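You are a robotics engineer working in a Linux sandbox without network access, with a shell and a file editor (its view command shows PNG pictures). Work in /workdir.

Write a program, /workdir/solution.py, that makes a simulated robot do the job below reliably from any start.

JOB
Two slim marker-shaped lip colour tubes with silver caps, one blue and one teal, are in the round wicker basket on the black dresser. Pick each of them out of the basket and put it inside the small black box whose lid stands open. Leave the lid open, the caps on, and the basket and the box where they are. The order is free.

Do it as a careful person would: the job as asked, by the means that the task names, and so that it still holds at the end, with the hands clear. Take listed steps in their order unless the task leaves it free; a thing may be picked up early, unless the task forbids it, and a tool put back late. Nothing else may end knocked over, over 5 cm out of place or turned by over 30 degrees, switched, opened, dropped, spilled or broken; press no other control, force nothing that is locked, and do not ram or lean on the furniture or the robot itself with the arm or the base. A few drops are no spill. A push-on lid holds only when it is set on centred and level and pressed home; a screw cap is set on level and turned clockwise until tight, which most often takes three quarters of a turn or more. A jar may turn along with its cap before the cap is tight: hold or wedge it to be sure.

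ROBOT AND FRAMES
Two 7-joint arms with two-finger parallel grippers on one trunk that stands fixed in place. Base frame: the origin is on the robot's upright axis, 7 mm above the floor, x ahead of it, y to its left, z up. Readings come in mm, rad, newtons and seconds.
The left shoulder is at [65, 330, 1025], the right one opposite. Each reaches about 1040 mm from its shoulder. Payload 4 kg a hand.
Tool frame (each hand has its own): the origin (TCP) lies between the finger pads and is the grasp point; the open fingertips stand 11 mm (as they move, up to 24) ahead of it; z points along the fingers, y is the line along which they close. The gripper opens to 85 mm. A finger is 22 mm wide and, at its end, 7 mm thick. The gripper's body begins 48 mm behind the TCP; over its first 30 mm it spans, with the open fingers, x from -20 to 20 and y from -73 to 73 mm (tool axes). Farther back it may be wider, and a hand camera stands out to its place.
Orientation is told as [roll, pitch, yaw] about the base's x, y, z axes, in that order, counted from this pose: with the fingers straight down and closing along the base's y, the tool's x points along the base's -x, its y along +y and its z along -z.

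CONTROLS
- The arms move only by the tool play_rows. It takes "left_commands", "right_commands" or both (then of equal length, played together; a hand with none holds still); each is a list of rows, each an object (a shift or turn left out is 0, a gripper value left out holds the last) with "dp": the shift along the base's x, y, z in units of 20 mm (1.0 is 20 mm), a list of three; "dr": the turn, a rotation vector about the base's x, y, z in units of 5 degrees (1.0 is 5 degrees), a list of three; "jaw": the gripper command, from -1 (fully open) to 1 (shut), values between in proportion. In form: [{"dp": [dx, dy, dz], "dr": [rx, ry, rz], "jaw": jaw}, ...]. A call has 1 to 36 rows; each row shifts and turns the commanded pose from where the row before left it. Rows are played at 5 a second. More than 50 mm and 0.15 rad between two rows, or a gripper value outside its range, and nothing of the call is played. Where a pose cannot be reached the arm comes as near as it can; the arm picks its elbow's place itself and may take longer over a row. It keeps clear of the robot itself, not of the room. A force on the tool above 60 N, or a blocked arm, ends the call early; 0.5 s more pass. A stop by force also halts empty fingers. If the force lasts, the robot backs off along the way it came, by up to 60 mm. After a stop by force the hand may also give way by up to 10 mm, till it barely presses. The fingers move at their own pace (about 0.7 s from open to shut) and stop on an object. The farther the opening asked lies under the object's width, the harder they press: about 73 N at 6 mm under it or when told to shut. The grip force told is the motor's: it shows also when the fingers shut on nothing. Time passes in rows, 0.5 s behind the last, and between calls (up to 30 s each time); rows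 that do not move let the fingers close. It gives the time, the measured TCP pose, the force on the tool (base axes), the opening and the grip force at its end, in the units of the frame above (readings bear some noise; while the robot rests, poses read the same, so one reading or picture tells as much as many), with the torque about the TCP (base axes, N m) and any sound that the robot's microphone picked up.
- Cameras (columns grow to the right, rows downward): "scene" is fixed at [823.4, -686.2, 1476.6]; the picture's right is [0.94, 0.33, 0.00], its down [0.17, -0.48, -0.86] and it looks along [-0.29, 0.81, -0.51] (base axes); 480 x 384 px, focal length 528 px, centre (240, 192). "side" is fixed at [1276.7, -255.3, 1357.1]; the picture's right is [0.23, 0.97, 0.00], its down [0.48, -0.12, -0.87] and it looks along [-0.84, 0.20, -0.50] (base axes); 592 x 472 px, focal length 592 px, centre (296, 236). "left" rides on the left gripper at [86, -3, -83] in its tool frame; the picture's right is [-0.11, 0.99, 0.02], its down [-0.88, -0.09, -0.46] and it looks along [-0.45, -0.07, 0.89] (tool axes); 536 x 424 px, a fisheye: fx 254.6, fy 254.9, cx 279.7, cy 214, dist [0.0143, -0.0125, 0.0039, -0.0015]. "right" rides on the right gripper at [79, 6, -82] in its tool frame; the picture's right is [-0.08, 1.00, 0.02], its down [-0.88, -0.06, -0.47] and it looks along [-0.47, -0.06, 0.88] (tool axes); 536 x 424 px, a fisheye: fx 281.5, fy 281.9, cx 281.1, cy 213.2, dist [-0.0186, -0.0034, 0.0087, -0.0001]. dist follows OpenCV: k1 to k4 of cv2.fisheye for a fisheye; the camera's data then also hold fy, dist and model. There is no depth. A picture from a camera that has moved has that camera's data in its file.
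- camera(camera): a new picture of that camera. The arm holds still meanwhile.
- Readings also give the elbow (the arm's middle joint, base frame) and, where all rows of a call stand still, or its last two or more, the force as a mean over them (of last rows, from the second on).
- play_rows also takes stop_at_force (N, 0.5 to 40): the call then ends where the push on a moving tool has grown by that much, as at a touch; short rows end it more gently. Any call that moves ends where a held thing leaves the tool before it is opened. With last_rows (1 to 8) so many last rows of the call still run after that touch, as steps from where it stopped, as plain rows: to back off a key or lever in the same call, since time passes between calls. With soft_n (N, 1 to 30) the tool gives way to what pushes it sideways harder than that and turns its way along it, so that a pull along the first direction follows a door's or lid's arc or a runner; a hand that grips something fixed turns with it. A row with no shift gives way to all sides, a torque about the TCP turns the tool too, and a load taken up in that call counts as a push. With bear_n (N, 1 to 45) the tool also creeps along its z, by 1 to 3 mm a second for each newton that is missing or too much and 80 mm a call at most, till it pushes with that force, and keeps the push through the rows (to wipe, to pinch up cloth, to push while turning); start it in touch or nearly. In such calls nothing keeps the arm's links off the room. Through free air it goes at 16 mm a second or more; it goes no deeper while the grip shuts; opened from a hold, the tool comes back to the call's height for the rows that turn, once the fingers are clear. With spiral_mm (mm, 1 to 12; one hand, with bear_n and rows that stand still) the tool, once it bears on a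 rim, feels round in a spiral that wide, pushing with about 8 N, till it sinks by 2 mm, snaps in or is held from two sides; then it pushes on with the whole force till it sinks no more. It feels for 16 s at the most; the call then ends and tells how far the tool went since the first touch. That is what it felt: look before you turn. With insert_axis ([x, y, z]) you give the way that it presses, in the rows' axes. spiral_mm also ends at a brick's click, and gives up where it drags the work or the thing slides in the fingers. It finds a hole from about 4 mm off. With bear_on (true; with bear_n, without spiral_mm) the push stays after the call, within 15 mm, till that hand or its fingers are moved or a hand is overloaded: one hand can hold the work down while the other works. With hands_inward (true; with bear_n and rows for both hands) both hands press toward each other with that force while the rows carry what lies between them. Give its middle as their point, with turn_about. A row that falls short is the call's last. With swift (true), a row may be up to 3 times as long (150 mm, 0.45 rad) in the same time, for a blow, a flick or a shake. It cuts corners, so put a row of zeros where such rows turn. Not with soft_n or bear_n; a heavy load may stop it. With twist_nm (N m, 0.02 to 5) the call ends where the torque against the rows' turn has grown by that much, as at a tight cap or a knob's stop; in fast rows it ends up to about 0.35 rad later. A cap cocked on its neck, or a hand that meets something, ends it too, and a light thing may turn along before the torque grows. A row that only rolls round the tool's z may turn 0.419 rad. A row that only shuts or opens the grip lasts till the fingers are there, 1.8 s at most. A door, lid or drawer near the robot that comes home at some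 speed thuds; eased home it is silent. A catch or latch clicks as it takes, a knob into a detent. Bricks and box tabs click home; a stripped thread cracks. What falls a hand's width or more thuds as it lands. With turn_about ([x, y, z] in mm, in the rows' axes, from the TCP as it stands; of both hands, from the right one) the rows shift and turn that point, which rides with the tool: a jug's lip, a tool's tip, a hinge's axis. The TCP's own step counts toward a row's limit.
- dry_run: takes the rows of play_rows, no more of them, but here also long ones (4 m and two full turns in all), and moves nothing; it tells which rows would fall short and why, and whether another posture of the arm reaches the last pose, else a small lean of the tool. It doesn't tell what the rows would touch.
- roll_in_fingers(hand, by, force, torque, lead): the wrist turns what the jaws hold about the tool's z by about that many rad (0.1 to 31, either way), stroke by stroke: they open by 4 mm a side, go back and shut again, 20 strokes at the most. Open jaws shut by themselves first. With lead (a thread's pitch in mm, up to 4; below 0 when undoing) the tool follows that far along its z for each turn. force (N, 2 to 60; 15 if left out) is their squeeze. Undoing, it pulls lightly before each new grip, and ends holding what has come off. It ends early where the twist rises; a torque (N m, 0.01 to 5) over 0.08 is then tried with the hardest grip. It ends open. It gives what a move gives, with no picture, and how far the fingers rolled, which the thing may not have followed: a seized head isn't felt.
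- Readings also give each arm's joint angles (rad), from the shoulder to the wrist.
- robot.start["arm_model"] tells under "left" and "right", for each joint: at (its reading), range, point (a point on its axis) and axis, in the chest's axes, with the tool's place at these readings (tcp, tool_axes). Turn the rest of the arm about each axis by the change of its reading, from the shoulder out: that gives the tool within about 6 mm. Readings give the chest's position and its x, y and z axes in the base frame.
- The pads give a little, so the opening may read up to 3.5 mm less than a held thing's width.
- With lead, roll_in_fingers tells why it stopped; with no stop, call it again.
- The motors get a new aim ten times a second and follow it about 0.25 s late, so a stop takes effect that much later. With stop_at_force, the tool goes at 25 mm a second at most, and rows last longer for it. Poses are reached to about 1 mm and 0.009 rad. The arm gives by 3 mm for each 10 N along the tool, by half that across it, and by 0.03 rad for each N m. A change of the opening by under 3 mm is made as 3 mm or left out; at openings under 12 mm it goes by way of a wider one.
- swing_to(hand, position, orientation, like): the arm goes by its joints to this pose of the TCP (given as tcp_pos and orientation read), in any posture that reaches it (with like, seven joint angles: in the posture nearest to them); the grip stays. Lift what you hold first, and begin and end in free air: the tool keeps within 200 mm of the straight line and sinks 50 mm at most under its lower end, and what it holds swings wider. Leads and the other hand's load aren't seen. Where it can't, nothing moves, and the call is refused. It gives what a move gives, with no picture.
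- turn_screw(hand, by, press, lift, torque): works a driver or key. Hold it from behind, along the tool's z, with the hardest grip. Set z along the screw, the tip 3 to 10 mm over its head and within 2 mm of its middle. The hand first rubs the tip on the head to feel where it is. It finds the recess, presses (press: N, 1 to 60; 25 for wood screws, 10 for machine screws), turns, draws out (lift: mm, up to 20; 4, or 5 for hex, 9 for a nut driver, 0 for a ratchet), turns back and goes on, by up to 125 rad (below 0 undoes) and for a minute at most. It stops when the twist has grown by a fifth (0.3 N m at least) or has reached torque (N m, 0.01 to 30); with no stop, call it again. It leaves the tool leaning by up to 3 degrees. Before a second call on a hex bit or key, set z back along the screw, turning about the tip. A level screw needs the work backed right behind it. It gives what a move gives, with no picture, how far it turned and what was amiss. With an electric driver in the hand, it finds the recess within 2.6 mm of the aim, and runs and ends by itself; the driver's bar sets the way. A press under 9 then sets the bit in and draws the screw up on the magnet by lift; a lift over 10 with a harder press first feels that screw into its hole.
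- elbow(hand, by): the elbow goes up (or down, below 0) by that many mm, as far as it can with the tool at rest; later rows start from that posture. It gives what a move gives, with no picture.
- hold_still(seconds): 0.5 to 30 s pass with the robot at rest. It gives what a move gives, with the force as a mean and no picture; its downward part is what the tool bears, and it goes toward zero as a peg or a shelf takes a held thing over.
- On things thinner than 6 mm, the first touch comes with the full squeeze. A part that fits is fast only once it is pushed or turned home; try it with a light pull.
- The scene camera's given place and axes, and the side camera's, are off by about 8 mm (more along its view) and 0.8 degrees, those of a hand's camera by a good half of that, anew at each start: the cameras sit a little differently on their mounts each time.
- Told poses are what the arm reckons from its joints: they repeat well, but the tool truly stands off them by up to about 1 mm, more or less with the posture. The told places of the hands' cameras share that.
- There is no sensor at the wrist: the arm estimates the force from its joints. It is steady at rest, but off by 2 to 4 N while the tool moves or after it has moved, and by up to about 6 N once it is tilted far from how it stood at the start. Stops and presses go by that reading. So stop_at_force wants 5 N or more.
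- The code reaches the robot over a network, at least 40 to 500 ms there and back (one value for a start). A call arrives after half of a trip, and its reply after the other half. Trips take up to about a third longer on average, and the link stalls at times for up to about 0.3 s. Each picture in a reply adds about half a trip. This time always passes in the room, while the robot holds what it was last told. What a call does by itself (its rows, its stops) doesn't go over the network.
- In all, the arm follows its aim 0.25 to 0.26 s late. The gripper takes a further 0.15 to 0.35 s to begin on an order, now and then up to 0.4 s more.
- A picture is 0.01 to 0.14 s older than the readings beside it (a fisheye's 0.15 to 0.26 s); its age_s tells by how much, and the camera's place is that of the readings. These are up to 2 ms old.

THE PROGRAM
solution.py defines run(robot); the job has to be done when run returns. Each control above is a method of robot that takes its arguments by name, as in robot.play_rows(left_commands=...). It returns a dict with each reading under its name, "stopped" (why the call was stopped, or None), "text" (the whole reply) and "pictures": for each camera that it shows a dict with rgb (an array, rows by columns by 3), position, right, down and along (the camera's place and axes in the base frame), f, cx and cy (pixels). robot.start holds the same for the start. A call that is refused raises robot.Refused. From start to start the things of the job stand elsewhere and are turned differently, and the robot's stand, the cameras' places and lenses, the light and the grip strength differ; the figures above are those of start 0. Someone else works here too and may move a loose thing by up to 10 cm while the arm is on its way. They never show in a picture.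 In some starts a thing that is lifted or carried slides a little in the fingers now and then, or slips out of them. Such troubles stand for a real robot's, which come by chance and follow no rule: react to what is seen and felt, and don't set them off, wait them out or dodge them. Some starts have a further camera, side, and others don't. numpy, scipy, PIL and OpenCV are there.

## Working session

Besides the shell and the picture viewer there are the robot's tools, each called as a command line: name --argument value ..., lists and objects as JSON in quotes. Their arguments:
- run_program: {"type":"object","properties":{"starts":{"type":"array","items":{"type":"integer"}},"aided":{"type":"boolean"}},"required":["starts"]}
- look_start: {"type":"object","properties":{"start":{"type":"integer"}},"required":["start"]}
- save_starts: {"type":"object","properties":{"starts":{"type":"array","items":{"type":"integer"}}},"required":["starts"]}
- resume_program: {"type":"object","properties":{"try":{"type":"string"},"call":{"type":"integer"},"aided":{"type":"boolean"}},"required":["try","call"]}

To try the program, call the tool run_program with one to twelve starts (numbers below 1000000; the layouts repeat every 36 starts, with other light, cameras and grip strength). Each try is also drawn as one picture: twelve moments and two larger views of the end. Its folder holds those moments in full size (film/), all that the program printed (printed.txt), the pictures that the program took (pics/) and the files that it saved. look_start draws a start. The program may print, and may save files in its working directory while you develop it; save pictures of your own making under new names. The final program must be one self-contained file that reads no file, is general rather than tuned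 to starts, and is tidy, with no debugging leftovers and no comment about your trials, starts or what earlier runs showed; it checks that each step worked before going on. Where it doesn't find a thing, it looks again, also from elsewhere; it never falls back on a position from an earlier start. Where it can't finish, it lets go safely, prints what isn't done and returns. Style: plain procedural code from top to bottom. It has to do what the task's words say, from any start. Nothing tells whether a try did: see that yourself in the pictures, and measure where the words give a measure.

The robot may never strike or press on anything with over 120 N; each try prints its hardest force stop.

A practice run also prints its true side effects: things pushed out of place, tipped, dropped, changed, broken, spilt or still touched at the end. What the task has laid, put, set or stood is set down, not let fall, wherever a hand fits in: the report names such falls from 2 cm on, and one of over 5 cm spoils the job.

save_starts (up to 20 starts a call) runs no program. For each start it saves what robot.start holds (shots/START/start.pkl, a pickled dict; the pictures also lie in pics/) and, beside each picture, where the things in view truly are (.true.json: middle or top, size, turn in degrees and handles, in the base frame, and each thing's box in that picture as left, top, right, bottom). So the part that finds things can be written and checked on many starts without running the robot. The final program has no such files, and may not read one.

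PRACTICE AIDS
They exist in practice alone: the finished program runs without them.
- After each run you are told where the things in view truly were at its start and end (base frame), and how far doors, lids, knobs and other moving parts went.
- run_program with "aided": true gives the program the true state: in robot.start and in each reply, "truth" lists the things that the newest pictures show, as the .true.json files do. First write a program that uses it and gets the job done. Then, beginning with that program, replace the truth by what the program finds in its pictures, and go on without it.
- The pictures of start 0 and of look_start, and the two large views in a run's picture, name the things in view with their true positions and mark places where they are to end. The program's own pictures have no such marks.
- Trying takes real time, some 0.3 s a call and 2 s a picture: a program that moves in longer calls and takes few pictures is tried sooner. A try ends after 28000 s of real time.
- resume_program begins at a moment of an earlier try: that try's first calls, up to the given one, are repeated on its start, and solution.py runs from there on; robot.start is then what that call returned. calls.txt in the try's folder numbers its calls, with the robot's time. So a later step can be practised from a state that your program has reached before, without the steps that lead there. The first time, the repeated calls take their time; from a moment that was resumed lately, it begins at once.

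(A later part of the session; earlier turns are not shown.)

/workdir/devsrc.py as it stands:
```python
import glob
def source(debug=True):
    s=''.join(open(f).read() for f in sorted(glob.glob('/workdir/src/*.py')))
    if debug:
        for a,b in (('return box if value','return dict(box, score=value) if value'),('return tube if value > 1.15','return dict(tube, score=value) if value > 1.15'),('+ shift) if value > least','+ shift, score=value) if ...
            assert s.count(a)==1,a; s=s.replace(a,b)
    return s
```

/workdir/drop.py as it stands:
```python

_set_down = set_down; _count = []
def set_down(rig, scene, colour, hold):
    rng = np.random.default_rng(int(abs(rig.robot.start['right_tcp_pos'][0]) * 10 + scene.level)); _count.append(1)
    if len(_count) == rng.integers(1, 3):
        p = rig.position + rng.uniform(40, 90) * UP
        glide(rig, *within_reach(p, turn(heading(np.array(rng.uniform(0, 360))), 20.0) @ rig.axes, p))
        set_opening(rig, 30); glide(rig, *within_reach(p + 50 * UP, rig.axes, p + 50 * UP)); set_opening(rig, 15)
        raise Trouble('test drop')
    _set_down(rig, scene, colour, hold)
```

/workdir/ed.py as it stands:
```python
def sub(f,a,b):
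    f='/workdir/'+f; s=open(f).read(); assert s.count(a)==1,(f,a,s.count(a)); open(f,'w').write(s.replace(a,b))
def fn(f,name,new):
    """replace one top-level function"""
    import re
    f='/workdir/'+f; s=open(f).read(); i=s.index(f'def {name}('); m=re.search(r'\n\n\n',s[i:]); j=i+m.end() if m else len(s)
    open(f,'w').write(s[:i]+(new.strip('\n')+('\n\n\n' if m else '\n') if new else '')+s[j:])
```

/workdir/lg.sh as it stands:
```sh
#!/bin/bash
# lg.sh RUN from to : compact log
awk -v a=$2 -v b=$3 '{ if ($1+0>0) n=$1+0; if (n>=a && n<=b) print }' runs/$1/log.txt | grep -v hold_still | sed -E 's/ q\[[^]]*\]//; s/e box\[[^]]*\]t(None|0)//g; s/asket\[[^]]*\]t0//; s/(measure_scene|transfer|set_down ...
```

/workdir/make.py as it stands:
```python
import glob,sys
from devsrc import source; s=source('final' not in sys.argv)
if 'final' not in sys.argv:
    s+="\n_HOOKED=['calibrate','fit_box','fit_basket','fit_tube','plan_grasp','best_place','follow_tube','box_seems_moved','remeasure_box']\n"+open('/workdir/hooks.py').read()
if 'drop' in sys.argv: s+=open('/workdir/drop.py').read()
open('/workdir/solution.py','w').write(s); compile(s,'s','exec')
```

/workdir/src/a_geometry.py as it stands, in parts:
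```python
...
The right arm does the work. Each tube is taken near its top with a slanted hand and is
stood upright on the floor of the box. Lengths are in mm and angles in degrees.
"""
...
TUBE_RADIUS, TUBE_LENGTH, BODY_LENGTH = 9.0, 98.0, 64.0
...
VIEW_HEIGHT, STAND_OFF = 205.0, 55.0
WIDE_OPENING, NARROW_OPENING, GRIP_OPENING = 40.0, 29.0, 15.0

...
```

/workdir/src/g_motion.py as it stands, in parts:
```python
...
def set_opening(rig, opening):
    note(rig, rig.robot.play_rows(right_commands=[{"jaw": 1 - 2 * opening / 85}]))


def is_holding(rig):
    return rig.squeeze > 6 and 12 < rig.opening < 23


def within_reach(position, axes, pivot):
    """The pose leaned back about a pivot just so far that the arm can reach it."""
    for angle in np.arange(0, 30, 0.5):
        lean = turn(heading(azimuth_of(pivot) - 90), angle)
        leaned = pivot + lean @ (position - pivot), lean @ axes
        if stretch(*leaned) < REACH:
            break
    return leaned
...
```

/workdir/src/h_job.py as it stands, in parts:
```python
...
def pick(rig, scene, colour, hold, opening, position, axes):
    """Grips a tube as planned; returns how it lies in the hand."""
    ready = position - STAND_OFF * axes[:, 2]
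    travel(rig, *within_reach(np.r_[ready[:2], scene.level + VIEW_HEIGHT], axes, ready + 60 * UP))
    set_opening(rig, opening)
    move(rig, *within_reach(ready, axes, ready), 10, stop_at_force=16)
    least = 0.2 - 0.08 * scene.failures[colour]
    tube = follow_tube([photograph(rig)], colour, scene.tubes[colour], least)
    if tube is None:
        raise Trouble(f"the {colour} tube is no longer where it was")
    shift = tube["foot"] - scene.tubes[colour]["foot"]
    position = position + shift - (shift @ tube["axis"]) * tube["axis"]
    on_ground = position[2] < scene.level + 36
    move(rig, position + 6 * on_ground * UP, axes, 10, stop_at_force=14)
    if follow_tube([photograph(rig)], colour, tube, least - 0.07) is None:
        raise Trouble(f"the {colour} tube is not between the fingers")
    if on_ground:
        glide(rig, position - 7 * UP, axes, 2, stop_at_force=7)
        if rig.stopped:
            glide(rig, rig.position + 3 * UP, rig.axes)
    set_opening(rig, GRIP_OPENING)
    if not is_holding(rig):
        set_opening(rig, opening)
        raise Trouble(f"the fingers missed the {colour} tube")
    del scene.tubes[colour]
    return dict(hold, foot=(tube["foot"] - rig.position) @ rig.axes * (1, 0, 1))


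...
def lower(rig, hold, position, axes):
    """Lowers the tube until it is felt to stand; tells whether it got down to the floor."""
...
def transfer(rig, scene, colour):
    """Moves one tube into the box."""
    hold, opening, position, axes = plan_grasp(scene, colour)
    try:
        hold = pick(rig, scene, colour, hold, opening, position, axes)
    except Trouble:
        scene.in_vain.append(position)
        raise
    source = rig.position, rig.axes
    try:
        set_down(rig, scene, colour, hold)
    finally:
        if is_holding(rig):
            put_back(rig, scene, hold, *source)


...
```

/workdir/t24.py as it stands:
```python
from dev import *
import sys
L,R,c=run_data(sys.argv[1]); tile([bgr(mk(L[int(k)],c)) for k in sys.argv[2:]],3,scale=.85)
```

```bash
cd /workdir && grep -n "jaw" exp1.py collect.py | head; ls runs | head -8 | paste -sd' '; grep -n -i "jaw" runs/012_start134/calls.txt | head -3 | cut -c1-200; ./lg.sh 012_start134 58 63 | cut -c1-150; ./lg.sh 012_start134 96 98 | cut -c1-150;  ./lg.sh 012_start134 132 134 | cut -c1-150; ./lg.sh 012_start134 305 330 | grep -v swing| cut -c1-170; python3 rep.py 012 | sed -E 's/\| .*//; s/T@[^t]*t[0-9]+\/[0-9]+ //g' | cut -c1-250
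```

```text
exp1.py:19:    def move(p1,R1,step=40,jaw=None,**kw):
exp1.py:23:        if jaw is not None: rows[0]['jaw']=jaw
exp1.py:28:    def jaw(mm):
exp1.py:29:        r=robot.play_rows(right_commands=[{'jaw':1-2*mm/85}]); S['r']=r
exp1.py:30:        print('jaw',mm,r['time_s'],r['right_opening'],r['right_gripper_force'],r['right_wrist_force'],r['stopped'])
exp1.py:51:        move(tcp+[0,0,100],R,jaw=1-2*45/85); cam()
exp1.py:54:        jaw(15); cam()
exp1.py:60:        jaw(34); cam()
collect.py:69:    def move(p1,R1,step=40,jaw=None,**kw):
collect.py:73:        if jaw is not None: rows[0]['jaw']=jaw
003_start0 004_start0 005_start1 005_start10 005_start11 005_start16 005_start19 005_start2
58 118s pick/move/glide [703.4 8.9 1022.3]<az60 t42> o40.0 g0.0 F[-0.70 -0.10 0.50] 
59 PIC#12 pick gloss[704 92 921]t0 gloss[726 48 921]t0 
 = follow_tube teal {foot=[726.5 47.8 884.6] axis=[0.00 0.00 1.00] score=0.68} (0.0s)
60 122s pick/move/glide [722.5 41.5 981.6]<az60 t42> o40.0 g0.1 F[1.00 0.80 1.20] 
61 PIC#13 pick gloss[704 92 921]t0 gloss[726 48 921]t0 
 = follow_tube teal {foot=[726.0 48.0 884.6] axis=[0.00 0.00 1.00] score=0.42} (0.0s)
62 128s pick/set_opening [722.5 41.4 981.8]<az60 t42> o18.0 g5.5 F[1.10 0.80 1.40] 
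63 129s pick/set_opening [722.5 41.4 981.8]<az60 t42> o39.6 g0.0 F[1.10 0.90 1.10] 
96 194s pick/move/glide [714.8 45.5 971.3]<az6 t54> o40.0 g0.0 F[0.30 -0.60 0.60] 
97 PIC#20 pick gloss[704 92 921]t0 gloss[726 48 921]t0 
 = follow_tube teal {foot=[725.7 47.8 885.4] axis=[0.00 0.00 1.00] score=0.61} (0.0s)
98 200s pick/set_opening [714.6 45.6 971.4]<az6 t54> o17.2 g3.5 F[0.30 -0.60 0.70] 
132 263s pick/move/glide [693.4 88.2 984.4]<az24 t48> o39.6 g0.0 F[0.40 -0.50 -0.10] 
133 PIC#27 pick gloss[704 92 921]t0 gloss[726 47 921]t0 
 = follow_tube blue {foot=[703.1 92.2 888.7] axis=[0.00 0.00 1.00] score=0.40} (0.0s)
134 265s pick/set_opening [693.4 88.2 984.4]<az24 t48> o18.4 g21.3 F[0.40 -0.50 0.00] 
 = best_place blue [0 [911.6 -141.8 981.4] <az-23 t48>] (0.6s)
305 PIC#60 photograph gloss[923 -147 920]t0 gloss[885 -121 1047]t26 
 = box_seems_moved False (0.0s)
306 634s carry_to/move/glide [882.9 -120.8 1038.8]<az-6 t86> o18.0 g22.2 F[1.10 0.70 0.20] 
307 PIC#61 photograph gloss[923 -147 920]t0 gloss[885 -122 999]t26 
 = box_seems_moved False (0.0s)
308 638s lower/glide [882.2 -119.6 979.8]<az-6 t86> o18.0 g22.0 F[2.10 -0.20 -0.70] 
309 641s lower/glide [883.3 -120.0 959.4]<az-5 t86> o18.0 g21.8 F[0.10 1.10 2.00] 
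310 642s set_opening [883.7 -119.9 958.7]<az-5 t86> o29.1 g0.1 F[1.60 0.40 -0.50] 
311 644s rise/glide [883.6 -119.8 1003.9]<az-5 t86> o29.1 g0.1 F[2.50 0.20 2.40] 
312 646s rise/glide [883.5 -120.0 1086.1]<az-5 t86> o29.1 g0.0 F[1.90 0.00 0.20] 
313 647s rise/set_opening [883.7 -120.2 1087.3]<az-5 t86> o85.2 g0.0 F[2.40 -0.30 0.10] 
314 649s travel/glide [825.5 -135.4 1186.4]<az-5 t86> o85.2 g0.1 F[1.80 1.40 -0.50] 
318 PIC#62 photograph gloss[920 -164 914]t47 gloss[889 -130 903]t73 
323 PIC#63 photograph gloss[920 -164 914]t47 gloss[889 -130 903]t73 
 = fit_box {pose=[892.6 -152.3 881.8 158.0] lid=105.0 score=1.52} (0.3s)
 = remeasure_box False (0.3s)
 = follow_tube blue {foot=[922.3 -146.6 885.8] axis=[-0.00 0.00 1.00] score=0.42} (0.1s)
 = follow_tube teal None (0.1s)
 = fit_tube teal {foot=[857.6 -126.1 888.7] axis=[0.86 -0.10 0.50] score=1.73} (4.1s)
 = fit_tube teal {foot=[857.6 -126.1 888.7] axis=[0.86 -0.10 0.50] score=1.73} (4.1s)
130(22) boxNone 0.00 tubeNone 1.40  
134(26) BASKETMOVED[(711.0, 78.0, 928.0), (713.0, 74.0, 928.0), (715.0, 70.0, 928.0), (716.0, 69.0, 928.0), (717.0, 69.0, 928.0)] noteal@40 noteal@54 nofollow@64 box[-1.6 -1.4 1.8 0.7] 1.52 tube[-2.4 -1.4 3.7] 1.73  
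136(28) noblue@16 boxNone 0.00 tubeNone 1.81  
139(31) BASKETMOVED[(660.0, 205.0, 919.0), (662.0, 206.0, 919.0)] noblue@16 nofollow@36 box[ 1.2 -3. 0.5 0.7] 1.53 tube[ 1.8 -1.8 2.3] 1.63  
169(25) noteal@26 boxNone 0.00 tubeNone 2.04 left the tool 
177(33) box[-0.6 -2.8 0.1 0.8] 1.22 tube[ -8.8 -21.3 -4.3] 1.64  
```

```bash
cd /workdir && grep -hE "fit_box" runs/012_start177/log.txt | grep -o "score=.*}" | paste -sd' '; for s in 130 134 136 139 169; do grep -hE "fit_box" runs/012_start$s/log.txt | grep -oE "score=[0-9.]*|None" | head -3 | paste -sd' '; done; cat > /tmp/e.py <<'E'
import sys; sys.path.insert(0,'/workdir')
from ed import *
fn('src/g_motion.py','is_holding','''
def is_holding(rig):
    return rig.opening < 2 * TUBE_RADIUS + 5 and (rig.squeeze > 1.5 or rig.opening > GRIP_OPENING + 1.4)


def grip(rig):
    """Shuts the fingers gently, and a little further if they feel a tube but hardly press on it."""
    set_opening(rig, GRIP_OPENING)
    if is_holding(rig) and rig.squeeze < 10:
        set_opening(rig, FIRM_OPENING)
''')
sub('src/h_job.py','    set_opening(rig, GRIP_OPENING)\n','    grip(rig)\n')
sub('src/a_geometry.py','WIDE_OPENING, NARROW_OPENING, GRIP_OPENING = 40.0, 29.0, 15.0','WIDE_OPENING, NARROW_OPENING, GRIP_OPENING, FIRM_OPENING = 40.0, 29.0, 15.0, 12.0')
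E
python3 /tmp/e.py; python3 make.py; sed -i 's/rig.squeeze < 10:/rig.squeeze < 100:/' solution.py; python3 t24.py 012_start177 $(grep -E "PIC.*(find_box|measure_scene/look_at)" runs/012_start177/log.txt | grep -oE "PIC#[0-9]+" | cut -c5- | head -3)
```

```text
score=1.79} score=1.78} score=1.70} score=1.98} score=1.65} score=1.78} score=1.22}
score=1.76 score=1.83 score=1.44
score=1.73 score=1.76 score=1.80
score=1.54 score=1.54 score=1.67
score=1.52 score=1.64 score=1.65
score=1.93 score=1.80 score=2.01
```

run_program --starts '[134]' --aided true

```text
start 134: the program ran to its end; ended at 255 s after 133 calls; force stops 0; side effects: none; picture: runs/013_start134/film.png
truly, at the start (base frame, mm): lip gloss middle [704.0, 92.0, 921.0], turned -64.0 degrees; bangle box top [894.0, -151.0, 884.0], turned 158.0 degrees; lip gloss middle [726.0, 48.0, 921.0], turned -64.0 degrees; pedestal fan neck middle [602.0, 470.0, 1069.0], turned to 0.0 degrees (shut 0.0, open -75.0); pedestal fan blades middle [594.0, 340.0, 1188.0], turned to -0.0 degrees (shut 0.0, open 360.0); pedestal fan head middle [593.0, 334.0, 1187.0], turned to 0.2 degrees (shut 0.0, open -22.0); pedestal fan speed switch middle [574.0, 440.0, 900.0], slid to 0.0 (shut 0.0, open 60.0)
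truly, at the end (base frame, mm): lip gloss middle [878.0, -130.0, 920.0], turned -147.0 degrees; bangle box top [894.0, -151.0, 884.0], turned 158.0 degrees; lip gloss middle [922.0, -146.0, 920.0], turned -141.0 degrees; bangle box lid middle [867.0, -219.0, 973.0], turned to 107.0 degrees (shut 0.0, open 110.0); lip gloss cap middle [878.0, -130.0, 964.0], turned -147.0 degrees; lip gloss cap middle [922.0, -146.0, 964.0], turned -141.0 degrees; bangle box middle [894.0, -151.0, 907.0], turned 158.0 degrees; talc bottle cap middle [1017.0, -114.0, 1001.0], turned -56.0 degrees; cold cream jar lid middle [1032.0, -238.0, 933.0], turned -44.0 degrees; talc bottle middle [1017.0, -114.0, 941.0], turned -56.0 degrees; cold cream jar middle [1032.0, -238.0, 908.0], turned -44.0 degrees; face wash tube middle [1003.0, -20.0, 973.0], turned -42.0 degrees; perfume bottle cap middle [1107.0, -142.0, 1000.0], turned -49.0 degrees; lashes box middle [1013.0, -339.0, 910.0], turned -31.0 degrees; perfume bottle cap middle [1130.0, -192.0, 995.0], turned -47.0 degrees; body lotion bottle cap middle [1078.0, -32.0, 993.0], turned -53.0 degrees
truly, parts that move: pedestal fan neck turns from 0 (shut) to -75 (open) degrees: 0 at the start, 0 to 0 on the way, 0 at the end; pedestal fan blades turns from 0 (shut) to 360 (open) degrees: -0 at the start, -0 to -0 on the way, -0 at the end; pedestal fan head turns from 0 (shut) to -22 (open) degrees: 0.2 at the start, 0.2 to 0.2 on the way, 0.2 at the end; pedestal fan speed switch slides from 0 (shut) to 60 (open) mm: 0 at the start, 0 to 0 on the way, 0 at the end; pedestal fan swing knob slides from 0 (shut) to 12 (open) mm: -0 at the start, -0 to -0 on the way, -0 at the end; bangle box lid turns from 0 (shut) to 110 (open) degrees: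 106.9 at the start, 106.9 to 107 on the way, 107 at the end; body mist pump slides from 0 (shut) to 5 (open) mm: -0 at the start, -0 to -0 on the way, -0 at the end
Done: both tubes are inside the box.
```

View /workdir/pics/s.png

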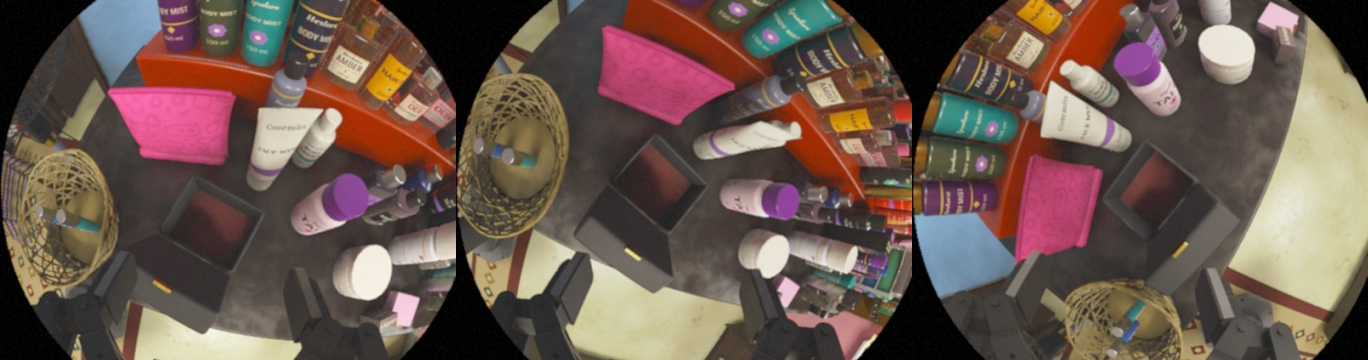

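```bash
cd /workdir && grep -E "grip/set_opening" runs/013_start134/log.txt | grep -oE " o[0-9.]+ g[0-9.]+" | paste -sd';'; python3 make.py final; python3 - <<'E'
import ast,re
s=open('/workdir/solution.py').read(); t=ast.parse(s)
names=[n.id for n in ast.walk(t) if isinstance(n,ast.Name) and isinstance(n.ctx,ast.Load)]
top=[n.name for n in t.body if isinstance(n,(ast.FunctionDef,ast.ClassDef))]+[x.id for n in t.body if isinstance(n,ast.Assign) for x in ast.walk(n.targets[0]) if isinstance(x,ast.Name)]+[(a.asname or a.name) for n in t.body if isinstance(n,(ast.Import,ast.ImportFrom)) for a in n.names]
print('unused top',[x for x in top if x not in names],'dups',{x for x in top if top.count(x)>1})
for f in t.body:
    if isinstance(f,ast.FunctionDef):
        st={n.id for n in ast.walk(f) if isinstance(n,ast.Name) and isinstance(n.ctx,ast.Store)}|{a.arg for n in ast.walk(f) if isinstance(n,ast.arguments) for a in n.args}; ld={n.id for n in ast.walk(f) if isinstance(n,ast.Name) and isinstance(n.ctx,ast.Load)}
        if st-ld-{'_'}: print('unused',f.name,st-ld-{'_'})
        if st&set(top): print('shadow',f.name,st&set(top))
L=s.split('\n'); print(len(L),'long',[i+1 for i,l in enumerate(L) if len(l)>120],'blank',[i+1 for i,l in enumerate(L) if re.match(r'def |class |@|# --',l) and not L[i-1].startswith('@') and not L[i-2].startswith('# --') and (L[i-1] or L[i-2] or not L[i-3])], repr(s[-30:]))
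print(re.findall(r'truth|open\(|pickle|import \w+',s))
E
sed -n '/^def lower/,/^def put_back/p' solution.py
```

```text
 o18.0 g5.1; o18.0 g21.1; o18.4 g21.5; o18.4 g21.6
unused top ['run'] dups set()
shadow postures {'swing'}
shadow cap_score {'ring'}
shadow place_options {'swing'}
1208 long [] blank [] 'as not seen inside the box.")\n'
['import functools', 'import itertools', 'import SimpleNamespace', 'import cv2', 'import numpy', 'import ndimage', 'import Rotation']
def lower(rig, hold, position, axes):
    """Lowers the tube until it is felt to stand; tells whether it got down to the floor."""
    spot = position + axes @ hold["foot"]
    height = lambda: (rig.position + rig.axes @ hold["foot"] - spot)[2]
    glide(rig, *within_reach(position + 14 * UP, axes, spot + 14 * UP), 8, stop_at_force=9)
    for force in (5, 9):
        if is_holding(rig) and 4 < height() < 30:
            glide(rig, position - 7 * UP, axes, 2.5, stop_at_force=force)
    if not is_holding(rig):
        raise Trouble("the tube slipped out of the fingers")
    return height() < 15


def set_down(rig, scene, colour, hold):
    """Carries the held tube to the box, sets it on the floor there and lets it go."""
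    for attempt in range(5):
        _, position, axes = best_place(scene, colour, [hold], [0])
        stations = [(rig.position, rig.axes), lookout(scene)]
        high = carrying_height(scene, hold, stations + [(position, axes)])
        for station in stations:
            carry_to(rig, hold, *station, high)
        if remeasure_box(scene, [photograph(rig)]):
            continue
        for height in (high, position[2] + BOX_HEIGHT + 18):
            carry_to(rig, hold, position, axes, height)
            doubt = box_seems_moved(photograph(rig), scene.box) and attempt < 2
            if doubt:
                break
        if not doubt and lower(rig, hold, position, axes):
            set_opening(rig, NARROW_OPENING)
            scene.tubes[colour] = {"foot": position + axes @ hold["foot"], "axis": axes @ hold["axis"]}
            return
        scene.in_vain += [] if doubt else [position]
    raise Trouble(f"the {colour} tube could not be lowered into the box")


def put_back(rig, scene, hold, position, axes):
```

```bash
cd /workdir && cat > /tmp/e.py <<'E'
import sys,re; sys.path.insert(0,'/workdir')
from ed import *
def ren(f,name,a,b):
    s=open('/workdir/'+f).read(); i=s.index(f'def {name}('); j=s.index('\n\n\n',i); open('/workdir/'+f,'w').write(s[:i]+re.sub(rf'\b{a}\b',b,s[i:j])+s[j:])
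ren('src/a_geometry.py','postures','swing','pan'); ren('src/e_tubes.py','cap_score','ring','hoop'); ren('src/f_plan.py','place_options','swing','veer')
sub('src/h_job.py','''        if not doubt and lower(rig, hold, position, axes):
''','''        if doubt:
            continue
        if lower(rig, hold, position, axes):
''')
sub('src/h_job.py','scene.in_vain += [] if doubt else [position]','scene.in_vain.append(position)')
sub('src/a_geometry.py','''stood upright on the floor of the box. Lengths are in mm and angles in degrees.''','''set on the floor of the box, upright where the arm can manage that and else leaning.
Lengths are in mm and angles in degrees.''')
E
python3 /tmp/e.py; python3 make.py final; python3 t10.py 0; rm -rf src_v2; cp -r src src_v2; cp solution.py solution_v2.txt; md5sum solution.py
```

```text
0 | sl36 d33 pick az-10 gap8 place [-24.  -0.] az6 gap15 st693 t2.3 | sl27 d33 pick az-18 gap20 place [ 24. -16.] az-5 gap14 st696 t0.8
a083dd6e483d7b4aee38b9f3218b5576  solution.py
```

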